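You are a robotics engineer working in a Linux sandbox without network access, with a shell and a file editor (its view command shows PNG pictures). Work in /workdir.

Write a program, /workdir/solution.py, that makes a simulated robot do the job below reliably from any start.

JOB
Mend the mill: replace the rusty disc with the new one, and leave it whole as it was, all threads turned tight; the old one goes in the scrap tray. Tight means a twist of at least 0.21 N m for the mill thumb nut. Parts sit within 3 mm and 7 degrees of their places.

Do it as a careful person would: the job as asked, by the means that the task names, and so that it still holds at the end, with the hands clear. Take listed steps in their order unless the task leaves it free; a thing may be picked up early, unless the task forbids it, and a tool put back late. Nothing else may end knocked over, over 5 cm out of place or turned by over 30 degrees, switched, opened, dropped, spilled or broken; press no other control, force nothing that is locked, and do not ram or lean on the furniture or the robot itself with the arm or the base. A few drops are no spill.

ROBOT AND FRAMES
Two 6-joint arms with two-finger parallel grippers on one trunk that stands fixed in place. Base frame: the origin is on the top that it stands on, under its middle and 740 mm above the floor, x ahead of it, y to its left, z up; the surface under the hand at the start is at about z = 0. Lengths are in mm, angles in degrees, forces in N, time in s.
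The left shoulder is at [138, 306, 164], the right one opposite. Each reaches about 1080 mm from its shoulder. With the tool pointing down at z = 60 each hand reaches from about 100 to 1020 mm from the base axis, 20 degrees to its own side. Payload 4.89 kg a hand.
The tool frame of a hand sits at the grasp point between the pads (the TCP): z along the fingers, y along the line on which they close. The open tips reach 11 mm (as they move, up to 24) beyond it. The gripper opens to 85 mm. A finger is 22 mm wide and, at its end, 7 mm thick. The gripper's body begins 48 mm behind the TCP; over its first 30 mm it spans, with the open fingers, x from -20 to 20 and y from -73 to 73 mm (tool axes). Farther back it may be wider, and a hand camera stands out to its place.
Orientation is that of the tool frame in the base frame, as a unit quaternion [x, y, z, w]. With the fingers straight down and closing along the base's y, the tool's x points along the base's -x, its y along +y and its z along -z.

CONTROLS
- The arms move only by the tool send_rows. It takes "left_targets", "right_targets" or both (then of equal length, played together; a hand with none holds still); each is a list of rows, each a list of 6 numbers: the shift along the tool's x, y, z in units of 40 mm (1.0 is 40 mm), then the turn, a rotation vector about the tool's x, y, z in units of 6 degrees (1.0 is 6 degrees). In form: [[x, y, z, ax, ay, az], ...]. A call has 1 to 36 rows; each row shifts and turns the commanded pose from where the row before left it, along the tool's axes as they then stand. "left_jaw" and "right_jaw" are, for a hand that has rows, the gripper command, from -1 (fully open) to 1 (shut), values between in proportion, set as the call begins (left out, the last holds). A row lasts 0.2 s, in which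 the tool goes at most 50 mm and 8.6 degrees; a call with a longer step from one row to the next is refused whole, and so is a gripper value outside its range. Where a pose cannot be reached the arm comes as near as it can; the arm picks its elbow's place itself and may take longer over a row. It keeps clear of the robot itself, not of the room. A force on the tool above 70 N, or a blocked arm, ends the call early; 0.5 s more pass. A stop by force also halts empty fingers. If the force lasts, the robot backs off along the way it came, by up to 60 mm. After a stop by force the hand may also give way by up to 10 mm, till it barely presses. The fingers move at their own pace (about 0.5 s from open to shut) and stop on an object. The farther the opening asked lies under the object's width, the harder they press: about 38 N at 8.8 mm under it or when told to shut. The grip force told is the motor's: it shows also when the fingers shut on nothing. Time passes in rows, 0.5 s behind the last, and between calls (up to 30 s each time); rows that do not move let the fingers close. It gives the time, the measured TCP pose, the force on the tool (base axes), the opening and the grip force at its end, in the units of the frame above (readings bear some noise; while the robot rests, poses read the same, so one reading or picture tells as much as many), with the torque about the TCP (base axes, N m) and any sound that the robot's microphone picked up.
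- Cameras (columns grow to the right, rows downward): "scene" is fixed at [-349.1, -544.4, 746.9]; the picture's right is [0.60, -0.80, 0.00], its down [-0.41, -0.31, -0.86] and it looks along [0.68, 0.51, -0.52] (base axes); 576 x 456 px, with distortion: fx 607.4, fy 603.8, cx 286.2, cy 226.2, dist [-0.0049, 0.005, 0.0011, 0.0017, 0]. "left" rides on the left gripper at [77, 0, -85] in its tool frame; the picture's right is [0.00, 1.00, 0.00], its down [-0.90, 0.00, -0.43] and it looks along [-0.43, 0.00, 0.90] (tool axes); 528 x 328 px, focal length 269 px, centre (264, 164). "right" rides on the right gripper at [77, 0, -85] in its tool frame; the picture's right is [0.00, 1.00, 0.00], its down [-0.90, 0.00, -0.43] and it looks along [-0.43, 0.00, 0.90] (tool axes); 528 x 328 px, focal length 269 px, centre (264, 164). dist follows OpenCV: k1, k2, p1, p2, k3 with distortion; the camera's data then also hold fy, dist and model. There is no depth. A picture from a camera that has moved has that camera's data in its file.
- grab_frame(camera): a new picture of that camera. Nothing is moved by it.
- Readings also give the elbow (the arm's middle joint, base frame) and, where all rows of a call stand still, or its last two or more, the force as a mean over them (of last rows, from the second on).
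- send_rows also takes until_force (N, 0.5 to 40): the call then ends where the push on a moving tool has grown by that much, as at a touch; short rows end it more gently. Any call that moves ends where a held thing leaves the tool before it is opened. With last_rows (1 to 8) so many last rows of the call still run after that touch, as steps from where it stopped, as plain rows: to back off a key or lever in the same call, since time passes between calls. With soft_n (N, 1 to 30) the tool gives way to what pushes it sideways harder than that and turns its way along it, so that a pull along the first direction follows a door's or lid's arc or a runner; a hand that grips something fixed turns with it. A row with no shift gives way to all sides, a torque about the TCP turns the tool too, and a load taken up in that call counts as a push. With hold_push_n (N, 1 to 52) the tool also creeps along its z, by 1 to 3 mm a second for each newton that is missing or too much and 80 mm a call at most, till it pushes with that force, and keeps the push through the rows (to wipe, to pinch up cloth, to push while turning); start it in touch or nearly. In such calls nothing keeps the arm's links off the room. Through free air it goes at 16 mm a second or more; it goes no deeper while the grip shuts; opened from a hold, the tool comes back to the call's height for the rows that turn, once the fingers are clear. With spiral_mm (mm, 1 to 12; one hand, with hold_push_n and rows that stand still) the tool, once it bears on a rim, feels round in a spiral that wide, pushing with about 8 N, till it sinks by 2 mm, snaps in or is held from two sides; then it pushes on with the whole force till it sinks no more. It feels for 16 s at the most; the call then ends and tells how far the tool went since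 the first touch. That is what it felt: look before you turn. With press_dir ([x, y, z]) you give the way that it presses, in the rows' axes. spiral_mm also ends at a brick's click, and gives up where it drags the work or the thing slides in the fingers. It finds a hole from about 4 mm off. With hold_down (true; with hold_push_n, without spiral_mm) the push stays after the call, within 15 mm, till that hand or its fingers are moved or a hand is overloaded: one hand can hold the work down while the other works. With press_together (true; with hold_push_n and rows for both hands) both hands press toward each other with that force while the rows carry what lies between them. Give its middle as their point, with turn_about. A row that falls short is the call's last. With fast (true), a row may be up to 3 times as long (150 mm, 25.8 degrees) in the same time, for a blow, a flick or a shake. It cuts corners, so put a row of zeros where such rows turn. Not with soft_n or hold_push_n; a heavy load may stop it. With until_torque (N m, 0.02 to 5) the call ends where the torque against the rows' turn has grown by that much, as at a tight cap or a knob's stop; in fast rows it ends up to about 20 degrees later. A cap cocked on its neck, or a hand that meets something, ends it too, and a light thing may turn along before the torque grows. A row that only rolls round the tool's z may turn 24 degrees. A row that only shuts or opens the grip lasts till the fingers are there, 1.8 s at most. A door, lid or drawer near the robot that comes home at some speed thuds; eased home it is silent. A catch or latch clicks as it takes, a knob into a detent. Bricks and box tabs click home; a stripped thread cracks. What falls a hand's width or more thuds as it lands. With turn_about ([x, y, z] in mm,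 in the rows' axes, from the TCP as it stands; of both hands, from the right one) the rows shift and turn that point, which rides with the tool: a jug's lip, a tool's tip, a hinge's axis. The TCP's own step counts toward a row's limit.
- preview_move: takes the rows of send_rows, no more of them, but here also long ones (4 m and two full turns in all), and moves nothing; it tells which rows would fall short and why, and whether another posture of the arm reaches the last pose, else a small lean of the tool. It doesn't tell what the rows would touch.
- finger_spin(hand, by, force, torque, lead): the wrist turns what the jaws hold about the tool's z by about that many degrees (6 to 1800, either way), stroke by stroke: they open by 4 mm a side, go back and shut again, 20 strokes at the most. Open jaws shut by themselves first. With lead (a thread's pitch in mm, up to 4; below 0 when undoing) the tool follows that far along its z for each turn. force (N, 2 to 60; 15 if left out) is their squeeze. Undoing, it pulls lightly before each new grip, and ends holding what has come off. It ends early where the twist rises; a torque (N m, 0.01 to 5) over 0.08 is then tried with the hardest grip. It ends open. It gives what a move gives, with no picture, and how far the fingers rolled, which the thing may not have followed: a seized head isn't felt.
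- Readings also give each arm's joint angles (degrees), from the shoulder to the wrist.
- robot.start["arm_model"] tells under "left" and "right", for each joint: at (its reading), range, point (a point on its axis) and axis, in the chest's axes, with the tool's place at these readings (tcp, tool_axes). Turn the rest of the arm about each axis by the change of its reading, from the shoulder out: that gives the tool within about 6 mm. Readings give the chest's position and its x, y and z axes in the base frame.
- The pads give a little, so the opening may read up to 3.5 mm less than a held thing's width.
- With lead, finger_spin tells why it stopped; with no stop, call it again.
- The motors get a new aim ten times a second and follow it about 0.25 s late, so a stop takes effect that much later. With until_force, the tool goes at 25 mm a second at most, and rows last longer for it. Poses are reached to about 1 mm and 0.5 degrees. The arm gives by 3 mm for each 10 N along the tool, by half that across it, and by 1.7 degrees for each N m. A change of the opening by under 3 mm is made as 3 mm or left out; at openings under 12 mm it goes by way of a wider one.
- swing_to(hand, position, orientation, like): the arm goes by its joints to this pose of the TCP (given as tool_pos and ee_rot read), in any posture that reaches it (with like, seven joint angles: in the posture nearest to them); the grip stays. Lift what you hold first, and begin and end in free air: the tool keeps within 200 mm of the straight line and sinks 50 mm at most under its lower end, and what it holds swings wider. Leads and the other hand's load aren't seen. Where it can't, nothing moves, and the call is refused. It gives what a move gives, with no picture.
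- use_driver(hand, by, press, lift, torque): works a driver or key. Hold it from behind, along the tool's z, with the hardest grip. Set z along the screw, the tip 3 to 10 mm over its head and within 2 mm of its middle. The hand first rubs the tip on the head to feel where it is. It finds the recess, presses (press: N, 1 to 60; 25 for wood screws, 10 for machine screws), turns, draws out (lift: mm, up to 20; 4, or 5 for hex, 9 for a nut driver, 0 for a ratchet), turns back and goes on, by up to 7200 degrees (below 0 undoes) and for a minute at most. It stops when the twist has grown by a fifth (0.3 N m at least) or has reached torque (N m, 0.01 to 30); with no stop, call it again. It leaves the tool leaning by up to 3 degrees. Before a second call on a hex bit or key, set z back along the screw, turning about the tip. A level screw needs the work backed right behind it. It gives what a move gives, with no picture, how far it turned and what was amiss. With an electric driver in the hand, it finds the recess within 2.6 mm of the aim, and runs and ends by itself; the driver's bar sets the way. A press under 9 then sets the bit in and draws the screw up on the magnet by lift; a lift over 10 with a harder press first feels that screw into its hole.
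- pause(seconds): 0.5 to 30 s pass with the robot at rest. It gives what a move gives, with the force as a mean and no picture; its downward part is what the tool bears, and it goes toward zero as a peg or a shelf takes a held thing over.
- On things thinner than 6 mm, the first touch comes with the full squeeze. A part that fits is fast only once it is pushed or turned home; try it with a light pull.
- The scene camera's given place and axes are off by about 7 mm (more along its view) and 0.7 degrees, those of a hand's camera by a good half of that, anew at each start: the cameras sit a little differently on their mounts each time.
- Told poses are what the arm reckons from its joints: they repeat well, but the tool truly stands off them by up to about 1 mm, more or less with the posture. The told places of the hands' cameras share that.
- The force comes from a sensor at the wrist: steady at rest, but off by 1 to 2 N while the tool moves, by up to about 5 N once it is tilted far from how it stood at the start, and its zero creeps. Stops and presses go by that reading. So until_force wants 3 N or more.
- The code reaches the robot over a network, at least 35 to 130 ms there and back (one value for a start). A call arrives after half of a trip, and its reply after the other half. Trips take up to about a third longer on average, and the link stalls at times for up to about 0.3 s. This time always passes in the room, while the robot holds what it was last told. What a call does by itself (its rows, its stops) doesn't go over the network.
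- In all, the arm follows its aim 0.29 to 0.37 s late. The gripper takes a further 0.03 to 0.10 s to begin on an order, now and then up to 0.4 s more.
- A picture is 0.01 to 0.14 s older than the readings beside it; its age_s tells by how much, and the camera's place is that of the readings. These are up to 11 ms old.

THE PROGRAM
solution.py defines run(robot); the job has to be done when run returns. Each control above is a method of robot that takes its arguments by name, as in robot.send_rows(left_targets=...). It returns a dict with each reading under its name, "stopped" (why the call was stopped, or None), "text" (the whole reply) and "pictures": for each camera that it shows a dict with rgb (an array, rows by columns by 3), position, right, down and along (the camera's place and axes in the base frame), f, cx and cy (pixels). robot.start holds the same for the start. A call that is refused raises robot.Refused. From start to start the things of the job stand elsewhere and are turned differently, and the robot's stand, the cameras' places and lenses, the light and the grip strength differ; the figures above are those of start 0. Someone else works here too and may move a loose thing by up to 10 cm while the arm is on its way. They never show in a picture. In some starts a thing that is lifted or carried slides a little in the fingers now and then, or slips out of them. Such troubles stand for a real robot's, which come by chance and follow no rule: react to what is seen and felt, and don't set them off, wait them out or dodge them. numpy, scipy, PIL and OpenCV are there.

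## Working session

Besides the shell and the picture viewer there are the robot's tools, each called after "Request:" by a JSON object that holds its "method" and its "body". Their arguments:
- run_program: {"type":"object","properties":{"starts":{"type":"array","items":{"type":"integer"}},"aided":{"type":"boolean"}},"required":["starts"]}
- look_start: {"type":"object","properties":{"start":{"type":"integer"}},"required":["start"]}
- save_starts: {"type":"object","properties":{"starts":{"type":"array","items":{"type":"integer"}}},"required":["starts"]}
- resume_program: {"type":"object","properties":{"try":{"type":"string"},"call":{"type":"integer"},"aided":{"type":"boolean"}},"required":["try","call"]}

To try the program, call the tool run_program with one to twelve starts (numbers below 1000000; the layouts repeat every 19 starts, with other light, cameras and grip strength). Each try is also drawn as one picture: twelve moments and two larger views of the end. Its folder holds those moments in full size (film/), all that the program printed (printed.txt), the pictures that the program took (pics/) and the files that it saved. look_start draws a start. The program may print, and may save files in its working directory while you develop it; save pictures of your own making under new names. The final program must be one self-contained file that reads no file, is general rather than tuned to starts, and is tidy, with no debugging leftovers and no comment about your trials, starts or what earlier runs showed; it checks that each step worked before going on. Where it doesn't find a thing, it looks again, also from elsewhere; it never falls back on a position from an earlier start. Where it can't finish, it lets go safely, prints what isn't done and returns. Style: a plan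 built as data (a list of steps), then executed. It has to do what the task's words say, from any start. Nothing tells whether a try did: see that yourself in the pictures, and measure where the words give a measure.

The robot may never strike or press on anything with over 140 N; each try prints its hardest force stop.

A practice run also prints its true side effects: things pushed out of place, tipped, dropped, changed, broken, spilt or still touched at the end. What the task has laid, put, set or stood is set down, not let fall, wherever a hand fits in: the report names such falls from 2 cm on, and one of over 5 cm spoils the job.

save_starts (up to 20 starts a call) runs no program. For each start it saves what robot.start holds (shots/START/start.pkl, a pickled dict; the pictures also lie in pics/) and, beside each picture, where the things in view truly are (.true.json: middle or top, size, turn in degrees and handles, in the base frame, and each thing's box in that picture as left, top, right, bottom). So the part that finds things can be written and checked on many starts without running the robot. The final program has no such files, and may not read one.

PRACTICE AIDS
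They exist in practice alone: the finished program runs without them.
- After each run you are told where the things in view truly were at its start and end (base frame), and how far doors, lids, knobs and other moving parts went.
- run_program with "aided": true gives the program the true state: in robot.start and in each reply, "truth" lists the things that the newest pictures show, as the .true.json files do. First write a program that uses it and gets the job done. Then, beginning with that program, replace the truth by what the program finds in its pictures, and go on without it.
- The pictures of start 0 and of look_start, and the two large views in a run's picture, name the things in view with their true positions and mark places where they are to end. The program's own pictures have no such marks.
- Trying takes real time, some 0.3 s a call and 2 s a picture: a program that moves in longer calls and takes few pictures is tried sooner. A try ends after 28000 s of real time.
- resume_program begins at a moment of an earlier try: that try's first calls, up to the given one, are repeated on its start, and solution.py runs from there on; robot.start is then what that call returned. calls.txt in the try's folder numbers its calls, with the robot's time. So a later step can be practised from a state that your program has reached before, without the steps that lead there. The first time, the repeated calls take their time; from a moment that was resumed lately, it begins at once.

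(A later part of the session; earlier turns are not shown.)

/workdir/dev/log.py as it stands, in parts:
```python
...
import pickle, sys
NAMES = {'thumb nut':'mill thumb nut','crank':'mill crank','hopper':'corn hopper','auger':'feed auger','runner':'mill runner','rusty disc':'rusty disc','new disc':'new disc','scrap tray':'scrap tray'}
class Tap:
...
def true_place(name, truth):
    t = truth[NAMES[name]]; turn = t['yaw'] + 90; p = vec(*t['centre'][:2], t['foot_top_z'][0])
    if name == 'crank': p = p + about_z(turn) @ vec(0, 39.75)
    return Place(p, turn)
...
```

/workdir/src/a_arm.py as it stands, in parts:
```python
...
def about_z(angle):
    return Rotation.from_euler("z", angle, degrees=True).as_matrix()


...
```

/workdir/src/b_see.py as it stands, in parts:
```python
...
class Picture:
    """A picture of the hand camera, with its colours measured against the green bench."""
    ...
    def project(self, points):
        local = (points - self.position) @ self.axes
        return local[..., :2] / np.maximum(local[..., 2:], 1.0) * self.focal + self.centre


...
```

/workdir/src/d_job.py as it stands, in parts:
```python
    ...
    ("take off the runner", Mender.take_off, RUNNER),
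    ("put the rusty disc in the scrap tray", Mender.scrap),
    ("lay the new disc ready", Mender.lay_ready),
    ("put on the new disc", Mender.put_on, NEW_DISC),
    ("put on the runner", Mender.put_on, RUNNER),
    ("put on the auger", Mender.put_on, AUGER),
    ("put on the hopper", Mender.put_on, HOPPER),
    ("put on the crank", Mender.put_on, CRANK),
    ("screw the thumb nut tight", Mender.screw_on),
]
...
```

```bash
cd /workdir; for s in 2 3 4 5 9 10 13; do echo == $s; sed 's/send<//; s/follow<//' runs/018_start$s/log.txt | cut -c1-250 | tail -13; done; for s in 1 6 7 11 14; do echo == $s; grep -E 'gap|MOVED|twist 0.[3-9]' runs/018_start$s/log.txt | tr -d '\n' | sed 's/  */ /g'; echo; done
```

```text
== 2
89 t157 roll<unscrew [270.0, -110.2, 196.7] yaw 67.8 tilt 0.1 F [-2.9, -1.4, -0.6] T 0.0 w 28.8  
90 t158 feel [270.0, -110.1, 202.7] yaw 67.6 tilt 0.0 F [-0.3, 0.4, -0.9] T -0.01 w 28.8  
91 t160 feel [270.0, -110.0, 216.4] yaw 67.6 tilt 0.2 F [-0.3, 0.1, -1.1] T -0.02 w 28.8  
92 t161 move [270.1, -110.0, 225.6] yaw 67.6 tilt 0.0 F [-0.1, 0.5, -1.0] T -0.01 w 28.8  
93 t162 look<lift [270.3, -110.1, 226.6] yaw 67.6 tilt 0.0 F [-0.2, 0.4, -1.2] T 0.0 w 28.8  
94 PIC p011 ['look', 'lift'] HELD thumb nut off(tool-level) [ 0.4 -0.6 -0.6] turn -0.1 tilt 0
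95 t164 move [340.2, 20.1, 226.2] yaw 67.6 tilt 0.0 F [-0.8, 0.1, -1.4] T 0.01 w 28.8  
96 t165 move [340.3, 19.9, 60.5] yaw 67.6 tilt 0.0 F [-0.6, 0.2, -0.8] T 0.01 w 28.8  
97 t166 look<set_down [340.3, 20.0, 60.7] yaw 67.6 tilt 0.0 F [-0.3, 0.3, -0.6] T 0.01 w 28.8  
98 PIC p012 ['look', 'set_down'] HELD thumb nut off(tool-level) [ 1.2 -0.3 -0.7] turn -0.1 tilt 0
99 t169 feel [341.1, 20.2, 41.0] yaw 67.6 tilt 0.5 F [0.3, 1.7, -0.6] T 0.0 w 28.8 stopped in row 9 (left hand): the force on the tool changed by as much as was asked; the commanded pose now lies on the row's line, as far along as the tool got 
100 t170 look<run [341.1, 20.2, 41.3] yaw 67.6 tilt 0.3 F [0.7, 1.6, 0.0] T 0.02 w 28.8  
101 PIC p013 ['look', 'run'] HELD thumb nut off(tool-level) [ 0.7  0.4 -0.3] turn -0.1 tilt 0
== 3
112 t178 look<take [219.9, -60.4, 170.5] yaw 89.8 tilt 0.2 F [-0.5, 0.3, 0.6] T 0.03 w 28.8  
113 PIC p014 ['look', 'take'] HELD crank off(tool-level) [ 0.2 -0.1  0.5] turn 0.2 tilt 0
114 t180 feel [219.8, -59.9, 216.6] yaw 89.8 tilt 0.3 F [0.2, 0.3, -1.3] T -0.01 w 28.8  
115 t181 move [219.6, -59.6, 226.1] yaw 89.8 tilt 0.2 F [0.1, 0.4, -1.0] T 0.0 w 28.8  
116 t182 look<lift [219.6, -59.6, 226.1] yaw 89.8 tilt 0.2 F [0.2, 0.7, -0.8] T -0.01 w 28.8  
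117 PIC p015 ['look', 'lift'] HELD crank off(tool-level) [ -1.6  -0.4 -24.1] turn 0.2 tilt 10
118 t184 move [260.0, 119.9, 225.6] yaw 89.8 tilt 0.3 F [-0.1, 0.1, -1.0] T 0.0 w 28.8  
119 t186 move [259.9, 119.9, 61.8] yaw 89.9 tilt 0.3 F [0.2, 0.4, -0.4] T 0.02 w 28.8  
120 t186 look<set_down [259.9, 119.9, 62.0] yaw 89.9 tilt 0.3 F [0.0, 0.3, -0.7] T 0.03 w 28.8  
121 PIC p016 ['look', 'set_down'] HELD crank off(tool-level) [ -1.1  -0.1 -24. ] turn 0.1 tilt 10
122 t189 feel [260.0, 119.6, 35.0] yaw 89.9 tilt 0.2 F [0.2, 0.1, 0.7] T 0.04 w 28.8 stopped in row 11 (left hand): the force on the tool changed by as much as was asked; the commanded pose now lies on the row's line, as far along as the tool go 
123 t190 look<run [260.0, 119.6, 35.0] yaw 89.9 tilt 0.2 F [0.2, 0.1, 0.6] T 0.04 w 28.8  
124 PIC p017 ['look', 'run'] HELD crank off(tool-level) [ 0.1  0.  -8. ] turn 0.1 tilt 0
== 4
181 t307 move [219.7, -54.4, 86.7] yaw -90.2 tilt 33.0 F [-0.7, 0.0, 1.6] T 0.06 w 72.1  
182 t308 move [220.4, -55.8, 86.6] yaw -90.2 tilt 33.0 F [-1.0, 0.0, 1.5] T 0.07 w 72.1  
183 t310 jaws<take [220.2, -55.8, 86.5] yaw -90.1 tilt 32.9 F [-0.7, 0.4, 1.5] T 0.0 w 56.1  
184 t311 look<take [220.2, -55.8, 86.5] yaw -90.1 tilt 33.0 F [0.2, -0.5, 2.4] T 0.03 w 56.1  
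185 PIC p026 ['look', 'take'] HELD runner off(tool-level) [-0.8  0.8  0. ] turn 0.1 tilt 0
186 t318 feel [220.5, -56.1, 213.7] yaw -90.1 tilt 32.9 F [0.3, 0.1, -1.8] T -0.02 w 56.1  
187 t318 move [220.5, -56.4, 223.5] yaw -90.1 tilt 32.9 F [-0.6, -0.8, -2.6] T 0.02 w 56.1  
188 t320 look<lift [220.5, -56.3, 223.5] yaw -90.1 tilt 32.9 F [-0.6, -0.8, -2.2] T 0.03 w 56.1  
189 PIC p027 ['look', 'lift'] HELD runner off(tool-level) [-1.3  0.5  0. ] turn 0.1 tilt 0
190 t322 move [110.2, 44.0, 223.6] yaw -90.1 tilt 32.9 F [-0.4, -1.0, -1.8] T 0.02 w 56.1  
191 t323 move [109.4, 44.6, 95.8] yaw -89.8 tilt 33.1 F [-0.3, -0.6, -1.2] T 0.04 w 56.1  {'left hand out of reach, approached as far as the arm can': "row 5 (row 5: the arm would meet the robot's body; short by 33.0 mm and 0.0 degrees)"}
192 t324 look<run [109.4, 44.5, 95.5] yaw -89.8 tilt 33.1 F [-0.3, -0.9, -1.2] T 0.04 w 56.1  
193 PIC p028 ['look', 'run'] HELD runner off(tool-level) [-0.4  0.6 -1. ] turn 0.8 tilt 0
== 5
140 t224 look<take [369.8, 208.7, 139.6] yaw 90.0 tilt 0.4 F [-1.0, -0.5, 0.9] T -0.02 w 8.0  
141 PIC p018 ['look', 'take'] HELD hopper off(tool-level) [ 0.8 -0.2 -0.6] turn 0.0 tilt 0
142 t231 feel [369.4, 208.9, 291.3] yaw 90.0 tilt 0.2 F [-0.1, -0.4, -1.9] T 0.0 w 8.0  
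143 t232 move [369.2, 209.1, 301.4] yaw 90.0 tilt 0.2 F [-0.4, 0.6, -2.4] T -0.01 w 8.0  
144 t233 look<lift [369.2, 209.1, 301.3] yaw 90.0 tilt 0.2 F [-0.2, 0.6, -2.1] T -0.01 w 8.0  
145 PIC p019 ['look', 'lift'] HELD hopper off(tool-level) [  0.4  -0.8 -17.3] turn 0.0 tilt 0
146 t237 move [589.6, 608.7, 301.3] yaw 90.0 tilt 0.3 F [-0.4, 0.0, -1.9] T 0.0 w 8.0  
147 t239 move [589.6, 608.7, 135.4] yaw 90.2 tilt 0.3 F [-0.2, 0.0, -1.6] T 0.0 w 8.0  
148 t240 look<set_down [589.7, 608.8, 135.8] yaw 90.2 tilt 0.3 F [-0.1, -0.2, -1.9] T -0.01 w 8.0  
149 PIC p020 ['look', 'set_down'] HELD hopper off(tool-level) [  1.7  -0.1 -22.8] turn -0.2 tilt 2
150 t242 feel [589.3, 608.8, 120.8] yaw 90.2 tilt 0.1 F [-0.6, -0.3, -2.1] T 0.01 w 8.0 stopped in row 8 (left hand): the force on the tool changed by as much as was asked; the commanded pose now lies on the row's line, as far along as the tool got 
151 t243 look<run [589.4, 608.9, 121.0] yaw 90.2 tilt 0.3 F [-0.7, -0.3, -1.8] T 0.01 w 8.0  
152 PIC p021 ['look', 'run'] HELD hopper off(tool-level) [  1.6  -0.4 -21. ] turn -0.2 tilt 2
== 9
155 t257 move [420.4, 39.8, 260.5] yaw -90.2 tilt 0.4 F [-0.2, 0.6, 0.5] T -0.01 w 35.2  
156 t259 move [420.7, 39.8, 212.8] yaw -90.0 tilt 0.2 F [-0.9, 0.0, 0.7] T 0.02 w 35.2  
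157 t260 jaws<take [420.7, 39.8, 212.9] yaw -90.0 tilt 0.3 F [-0.8, 0.2, 0.3] T 0.03 w 60.5  
158 t264 feel [421.0, 39.6, 144.6] yaw -90.0 tilt 0.3 F [0.4, 0.0, 0.4] T 0.03 w 60.5  
159 t265 move [421.0, 39.6, 144.7] yaw -90.0 tilt 0.3 F [0.3, 0.1, 0.6] T 0.03 w 60.5  
160 t266 move [419.3, 39.5, 145.6] yaw -90.0 tilt 0.3 F [-0.7, 0.3, 0.5] T 0.02 w 60.5  
161 t267 move [419.9, 40.6, 145.6] yaw -90.0 tilt 0.3 F [-0.6, 0.2, 0.7] T 0.03 w 60.5  
162 t268 jaws<take [419.9, 40.6, 145.8] yaw -90.0 tilt 0.4 F [-0.4, 0.2, 1.1] T 0.02 w 30.1  
163 t269 look<take [419.9, 40.6, 145.8] yaw -90.0 tilt 0.4 F [-0.6, 0.1, 1.1] T 0.03 w 30.1  
164 PIC p022 ['look', 'take'] HELD auger off(tool-level) [ 0.6  0.1 -0.3] turn -0.0 tilt 0
165 t272 feel [420.2, 40.6, 182.1] yaw -90.0 tilt 0.3 F [-1.4, 0.2, 1.2] T -0.1 w 8.0 stopped in row 9 (left hand): the held thing left the tool; the commanded pose is now the measured one 
166 t273 look<run [420.2, 40.6, 182.1] yaw -90.0 tilt 0.3 F [-1.5, 0.4, 1.7] T -0.06 w 8.0  
167 PIC p023 ['look', 'run'] HELD auger off(tool-level) [  0.6  -0.2 -36.6] turn 2.0 tilt 0
== 10
95 t157 roll<unscrew [420.2, 89.6, 196.2] yaw 112.8 tilt 0.3 F [-2.0, -2.3, 0.1] T 0.01 w 28.8  
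96 t159 feel [420.2, 89.5, 201.9] yaw 112.6 tilt 0.2 F [-0.4, -0.6, -1.0] T 0.0 w 28.8  
97 t160 feel [419.8, 90.0, 216.9] yaw 112.6 tilt 0.2 F [0.0, 0.2, -0.6] T -0.01 w 28.8  
98 t161 move [419.8, 90.0, 226.3] yaw 112.6 tilt 0.2 F [0.1, 0.1, -0.6] T -0.01 w 28.8  
99 t162 look<lift [419.8, 90.0, 226.0] yaw 112.6 tilt 0.2 F [-0.1, 0.3, -0.8] T -0.01 w 28.8  
100 PIC p011 ['look', 'lift'] HELD thumb nut off(tool-level) [ 0.8 -0.6 -1. ] turn 0.9 tilt 0
101 t164 move [700.3, 211.4, 226.9] yaw 112.6 tilt 0.2 F [-0.7, -0.1, -0.4] T 0.01 w 28.8  
102 t166 move [699.8, 208.3, 71.5] yaw 111.0 tilt 4.8 F [-12.2, 1.8, 21.3] T -0.77 w 28.8  
103 t167 look<set_down [700.3, 208.3, 71.0] yaw 111.1 tilt 4.8 F [-12.3, 1.9, 21.7] T -0.77 w 28.8  
104 PIC p012 ['look', 'set_down'] HELD thumb nut off(tool-level) [ 0.4 -0.9 -2. ] turn 0.4 tilt 5
105 t168 feel [699.1, 207.1, 68.9] yaw 110.3 tilt 5.9 F [-4.0, 1.3, 3.5] T -0.27 w 28.8 stopped in row 4 (left hand): the force on the tool changed by as much as was asked; the commanded pose now lies on the row's line, as far along as the tool got 
106 t169 look<run [698.9, 207.1, 68.9] yaw 110.3 tilt 5.9 F [-3.8, 1.0, 3.5] T -0.27 w 28.8  
107 PIC p013 ['look', 'run'] HELD thumb nut off(tool-level) [-0.5 -1.  -2.9] turn 0.2 tilt 6
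== 13
86 t149 jaws<unscrew [270.4, 139.9, 195.6] yaw 112.4 tilt 0.1 F [0.1, 0.1, -0.3] T -0.01 w 41.6  
87 t152 roll<unscrew [270.2, 139.8, 195.3] yaw -157.4 tilt 0.3 F [0.2, 0.0, 0.0] T 0.0 w 41.6  
88 t153 move [270.2, 139.8, 195.3] yaw -157.2 tilt 0.3 F [0.2, 0.0, 0.0] T 0.0 w 41.6  
89 t155 jaws<unscrew [270.2, 139.8, 195.4] yaw -157.2 tilt 0.3 F [-0.3, 0.6, 0.6] T 0.03 w 28.8  
90 t158 roll<unscrew [270.5, 140.0, 197.0] yaw 112.6 tilt 0.1 F [0.6, -0.3, -0.4] T -0.01 w 28.8  
91 t159 feel [270.5, 139.8, 203.0] yaw 112.4 tilt 0.1 F [0.3, -0.2, -0.6] T -0.01 w 28.8  
92 t160 feel [270.1, 140.1, 216.0] yaw 112.4 tilt 0.1 F [0.3, -0.4, -1.4] T -0.01 w 28.8  
93 t161 move [270.0, 140.0, 226.7] yaw 112.4 tilt 0.1 F [0.2, -0.2, -0.8] T -0.02 w 28.8  
94 t162 look<lift [270.0, 140.0, 226.5] yaw 112.4 tilt 0.1 F [0.3, -0.2, -0.5] T -0.02 w 28.8  
95 PIC p011 ['look', 'lift'] HELD thumb nut off(tool-level) [ 0.   0.  -0.5] turn 0.1 tilt 0
96 t165 move [265.0, 428.1, 227.3] yaw 112.4 tilt 0.3 F [0.3, -0.9, -0.1] T 0.01 w 28.8  {'left hand out of reach, approached as far as the arm can': "row 9 (row 9: the arm would meet the robot's body; short by 8.0 mm and 0.0 degrees)"}
97 t166 look<run [265.0, 428.1, 227.2] yaw 112.4 tilt 0.3 F [0.2, -0.7, 0.0] T 0.01 w 28.8  
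98 PIC p012 ['look', 'run'] HELD thumb nut off(tool-level) [-0.1  0.  -0.2] turn 0.1 tilt 0
== 1
 # gap 0.4 # gap 0.5 # gap -0.3 # gap 0.5 # gap 22.8 # gap -0.7 # gap 7.3 # gap -0.8 # twist 0.31 # twist 0.4
== 6
 # gap 129.9 # gap -0.3 # gap 0.4 # gap -0.6 # gap -0.1 # gap -1.1 # gap -0.9 # twist 0.3 # twist 0.38
== 7
 # gap 0.3 # gap 0.7 # gap -0.7 # gap -0.1 # gap -0.5 # gap -0.4 # twist 0.42
== 11
 # gap 0.3 # gap -0.3 # gap -0.7 # gap -0.2 # gap -0.5 # gap -0.7 # twist 0.45
== 14
 # gap 115.4 # gap 0.2 # gap 0.1 # gap -0.1 # gap -0.4 # gap -0.9 # gap -0.9 # twist 0.45
```

```bash
cd /workdir && for s in 1 2 3 4 5 6 7 9 10 11 13 14; do grep -H HELD runs/018_start$s/log.txt; done | python3 -c "
import sys,re
for l in sys.stdin:
    m=re.search(r'\[ *([-\d.]+) +([-\d.]+) +([-\d.]+) *\] turn ([-\d.]+) tilt ([-\d.]+)',l); v=[float(x) for x in m.groups()]
    if max(map(abs,v[:3]))>1.6 or abs(v[3])>2 or v[4]>1.5: print(l.strip()[5:])
"; ls -la --time-style=full-iso runs/018_start*/solution.py runs/018_start*/log.txt | awk '{print $7,$9}'
```

```text
018_start3/log.txt:94 PIC p011 ['look', 'lift'] HELD thumb nut off(tool-level) [0.3 0.  3.5] turn -0.1 tilt 0
018_start3/log.txt:98 PIC p012 ['look', 'set_down'] HELD thumb nut off(tool-level) [ 0.1 -0.2  3.2] turn -0.1 tilt 0
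018_start3/log.txt:117 PIC p015 ['look', 'lift'] HELD crank off(tool-level) [ -1.6  -0.4 -24.1] turn 0.2 tilt 10
018_start3/log.txt:121 PIC p016 ['look', 'set_down'] HELD crank off(tool-level) [ -1.1  -0.1 -24. ] turn 0.1 tilt 10
018_start3/log.txt:124 PIC p017 ['look', 'run'] HELD crank off(tool-level) [ 0.1  0.  -8. ] turn 0.1 tilt 0
018_start5/log.txt:145 PIC p019 ['look', 'lift'] HELD hopper off(tool-level) [  0.4  -0.8 -17.3] turn 0.0 tilt 0
018_start5/log.txt:149 PIC p020 ['look', 'set_down'] HELD hopper off(tool-level) [  1.7  -0.1 -22.8] turn -0.2 tilt 2
018_start5/log.txt:152 PIC p021 ['look', 'run'] HELD hopper off(tool-level) [  1.6  -0.4 -21. ] turn -0.2 tilt 2
018_start6/log.txt:125 PIC p016 ['look', 'set_down'] HELD crank off(tool-level) [-1.1  0.  -5.3] turn -0.2 tilt 4
018_start6/log.txt:376 PIC p062 ['look', 'lift'] HELD hopper off(tool-level) [ 1.  -0.9 -7.6] turn 0.3 tilt 3
018_start6/log.txt:381 PIC p063 ['look', 'thread_on'] HELD hopper off(tool-level) [ 0.9 -0.3 -7.6] turn -0.2 tilt 3
018_start9/log.txt:115 PIC p014 ['look', 'take'] HELD crank off(tool-level) [-0.9 -0.  -6.5] turn 0.2 tilt 4
018_start9/log.txt:119 PIC p015 ['look', 'lift'] HELD crank off(tool-level) [-0.3 -0.5 -5.8] turn 0.2 tilt 4
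018_start9/log.txt:123 PIC p016 ['look', 'set_down'] HELD crank off(tool-level) [-1.1 -0.7 -9. ] turn 0.2 tilt 6
018_start9/log.txt:167 PIC p023 ['look', 'run'] HELD auger off(tool-level) [  0.6  -0.2 -36.6] turn 2.0 tilt 0
018_start10/log.txt:104 PIC p012 ['look', 'set_down'] HELD thumb nut off(tool-level) [ 0.4 -0.9 -2. ] turn 0.4 tilt 5
018_start10/log.txt:107 PIC p013 ['look', 'run'] HELD thumb nut off(tool-level) [-0.5 -1.  -2.9] turn 0.2 tilt 6
21:12:34.262683013 runs/018_start1/log.txt
21:00:35.173791700 runs/018_start1/solution.py
21:03:13.536222000 runs/018_start10/log.txt
21:00:46.471501091 runs/018_start10/solution.py
21:11:28.156674890 runs/018_start11/log.txt
21:00:45.020767074 runs/018_start11/solution.py
21:03:03.483735950 runs/018_start13/log.txt
21:00:33.862303272 runs/018_start13/solution.py
21:11:44.522248805 runs/018_start14/log.txt
21:00:46.283932547 runs/018_start14/solution.py
21:03:04.399771825 runs/018_start2/log.txt
21:00:34.684909741 runs/018_start2/solution.py
21:03:23.156860081 runs/018_start3/log.txt
21:00:34.281488862 runs/018_start3/solution.py
21:05:09.014448196 runs/018_start4/log.txt
21:00:23.970399307 runs/018_start4/solution.py
21:04:00.060539687 runs/018_start5/log.txt
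21:00:24.213786311 runs/018_start5/solution.py
21:11:38.047014304 runs/018_start6/log.txt
21:00:24.464175250 runs/018_start6/solution.py
21:11:35.545514465 runs/018_start7/log.txt
21:00:45.552300214 runs/018_start7/solution.py
21:04:33.713449587 runs/018_start9/log.txt
21:00:23.576392605 runs/018_start9/solution.py
```

```bash
cd /workdir && cat > dev/data.py <<'E'
import pickle,glob,cv2,numpy as np,sys
def lib():
    g={'__name__':'lib'}; import types; m=types.ModuleType('lib'); sys.modules['lib']=m
    exec(''.join(open(f).read() for f in sorted(glob.glob('/workdir/src/*.py')))+open('/workdir/dev/log.py').read(),m.__dict__); return m
def load(f):
    d=pickle.load(open(f,'rb'))
    if isinstance(d['pic']['rgb'],bytes): d['pic']['rgb']=cv2.imdecode(np.frombuffer(d['pic']['rgb'],np.uint8),1)[:,:,::-1].copy()
    d['T']={t['name']:t for t in d.get('truth') or []}; d['file']=f
    return d
E
cat > dev/rect.py <<'E'
from data import *
L=lib()
run='/workdir/runs/018_start7'
D=[load(f) for f in sorted(glob.glob(run+'/p*.pkl'))]
for i,d in enumerate(D): print(i+1,d['step'][:22],d['who'][1:3],d['held'],end=' | ')
def rect(d,name,z,R):
    P=L.Picture(d['pic']); pl=L.true_place(name,d['T']); g=np.linspace(-R,R,400); X,Y=np.meshgrid(g,-g)
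    pts=np.dstack([X,Y,0*X+z])@L.about_z(pl.turn).T+pl.pos
    im=cv2.remap(d['pic']['rgb'][:,:,::-1],P.project(pts).astype(np.float32),None,cv2.INTER_CUBIC)
    im=(255*(im/255.)**.7).astype(np.uint8)
    for k in range(-int(R//5)*5,int(R)+1,5):
        u=int(200+k*200/R); cv2.line(im,(u,0),(u,12 if k%10==0 else 6),(0,255,255)); cv2.line(im,(0,u),(12 if k%10==0 else 6,u),(0,255,255))
    cv2.putText(im,f'{name} z{z} R{R}',(20,390),0,.5,(0,255,255)); return im
def last(step): return [d for d in D if d['step']==step and d['who'][1]=='_see'][-1]
ims=[rect(last('screw the thumb nut tight'),'thumb nut',18,25),rect(last('put on the crank'),'crank',18,25),rect(last('put on the crank'),'crank',18,100),rect(last('put on the crank'),'crank',52,100),
rect(last('put on the hopper'),'hopper',100,90),rect(last('put on the auger'),'auger',75,25),rect(last('put on the runner'),'runner',16,40),rect(last('put on the runner'),'runner',25,25),
rect(last('put on the new disc'),'new disc',16,45),rect(last('put the rusty disc in the scrap tray'),'scrap tray',25,100),rect(D[3],'thumb nut',18,25),rect(D[4],'hopper',100,90)]
cv2.imwrite('/workdir/v/a.png',np.vstack([np.hstack(ims[i:i+4]) for i in (0,4,8)]))
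E
cd dev && python3 rect.py
```

```text
1 find the mill and free ['look', 'survey'] None | 2 find the mill and free ['look', 'survey'] None | 3 find the mill and free ['look', '_find_mill'] None | 4 find the mill and free ['look', '_find_mill'] None | 5 find the mill and free ['look', '_find_mill'] None | 6 find the mill and free ['look', '_find_mill'] None | 7 find the mill and free ['look', 'survey'] None | 8 find the mill and free ['look', 'survey'] None | 9 find the mill and free ['look', 'survey'] None | 10 take off the thumb nut ['look', 'take'] thumb nut | 11 take off the thumb nut ['look', 'lift'] thumb nut | 12 take off the thumb nut ['look', 'set_down'] thumb nut | 13 take off the thumb nut ['look', 'let_go'] None | 14 take off the crank ['look', 'take'] crank | 15 take off the crank ['look', 'lift'] crank | 16 take off the crank ['look', 'set_down'] crank | 17 take off the crank ['look', 'let_go'] None | 18 take off the hopper ['look', 'take'] hopper | 19 take off the hopper ['look', 'lift'] hopper | 20 take off the hopper ['look', 'set_down'] hopper | 21 take off the hopper ['look', 'let_go'] None | 22 take off the auger ['look', 'take'] auger | 23 take off the auger ['look', 'lift'] auger | 24 take off the auger ['look', 'set_down'] auger | 25 take off the auger ['look', 'let_go'] None | 26 take off the runner ['look', 'take'] runner | 27 take off the runner ['look', 'lift'] runner | 28 take off the runner ['look', 'set_down'] runner | 29 take off the runner ['look', 'let_go'] None | 30 put the rusty disc in  ['look', '_see'] None | 31 put the rusty disc in  ['look', 'take'] rusty disc | 32 put the rusty disc in  ['look', 'lift'] rusty disc | 33 put the rusty disc in  ['look', 'set_down'] rusty disc | 34 put the rusty disc in  ['look', 'let_go'] None | 35 lay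 the new disc ready ['look', '_see'] None | 36 lay the new disc ready ['look', '_see'] None | 37 lay the new disc ready ['look', 'take'] new disc | 38 lay the new disc ready ['look', 'lift'] new disc | 39 lay the new disc ready ['look', 'set_down'] new disc | 40 lay the new disc ready ['look', 'let_go'] None | 41 put on the new disc ['look', '_see'] None | 42 put on the new disc ['look', '_see'] None | 43 put on the new disc ['look', 'take'] new disc | 44 put on the new disc ['look', 'lift'] new disc | 45 put on the new disc ['look', 'thread_on'] new disc | 46 put on the new disc ['look', 'let_go'] None | 47 put on the runner ['look', '_see'] None | 48 put on the runner ['look', '_see'] None | 49 put on the runner ['look', 'take'] runner | 50 put on the runner ['look', 'lift'] runner | 51 put on the runner ['look', 'thread_on'] runner | 52 put on the runner ['look', 'let_go'] None | 53 put on the auger ['look', '_see'] None | 54 put on the auger ['look', '_see'] None | 55 put on the auger ['look', 'take'] auger | 56 put on the auger ['look', 'lift'] auger | 57 put on the auger ['look', 'thread_on'] auger | 58 put on the auger ['look', 'let_go'] None | 59 put on the hopper ['look', '_see'] None | 60 put on the hopper ['look', '_see'] None | 61 put on the hopper ['look', 'take'] hopper | 62 put on the hopper ['look', 'lift'] hopper | 63 put on the hopper ['look', 'thread_on'] hopper | 64 put on the hopper ['look', 'let_go'] None | 65 put on the crank ['look', '_see'] None | 66 put on the crank ['look', '_see'] None | 67 put on the crank ['look', 'take'] crank | 68 put on the crank ['look', 'lift'] crank | 69 put on the crank ['look', 'thread_on'] crank | 70 put on the crank ['look', 'let_go'] None | 71 screw the thumb nut ti ['look', '_see'] None | 72 screw the thumb nut ti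 ['look', '_see'] None | 73 screw the thumb nut ti ['look', 'take'] thumb nut | 74 screw the thumb nut ti ['look', 'lift'] thumb nut | 75 screw the thumb nut ti ['look', 'thread_on'] thumb nut | 76 screw the thumb nut ti ['look', 'let_go'] None | 77 screw the thumb nut ti ['look', 'screw_on'] None | Traceback (most recent call last):
  File "/workdir/dev/rect.py", line 15, in <module>
    ims=[rect(last('screw the thumb nut tight'),'thumb nut',18,25),rect(last('put on the crank'),'crank',18,25),rect(last('put on the crank'),'crank',18,100),rect(last('put on the crank'),'crank',52,100),
              ~~~~^^^^^^^^^^^^^^^^^^^^^^^^^^^^^
  File "/workdir/dev/rect.py", line 14, in last
    def last(step): return [d for d in D if d['step']==step and d['who'][1]=='_see'][-1]
                           ~~~~~~~~~~~~~~~~~~~~~~~~~~~~~~~~~~~~~~~~~~~~~~~~~~~~~~~~~^^^^
IndexError: list index out of range
```

View /workdir/v/a.png

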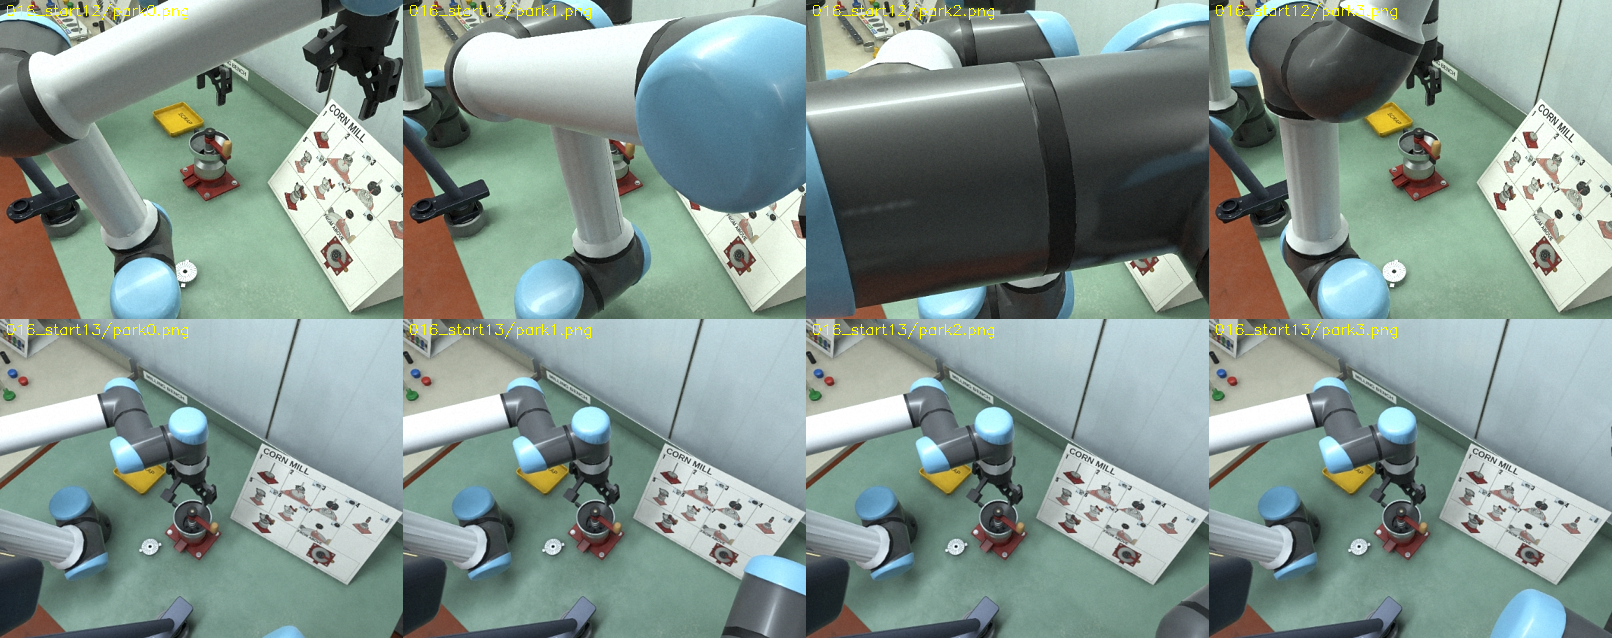

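```bash
cd /workdir/dev && sed -i "s/d\['who'\]\[1\]=='_see'/d['who'][2]=='_see'/; /^for i,d in enumerate(D)/d" rect.py && python3 rect.py
```

```text
(no output)
```

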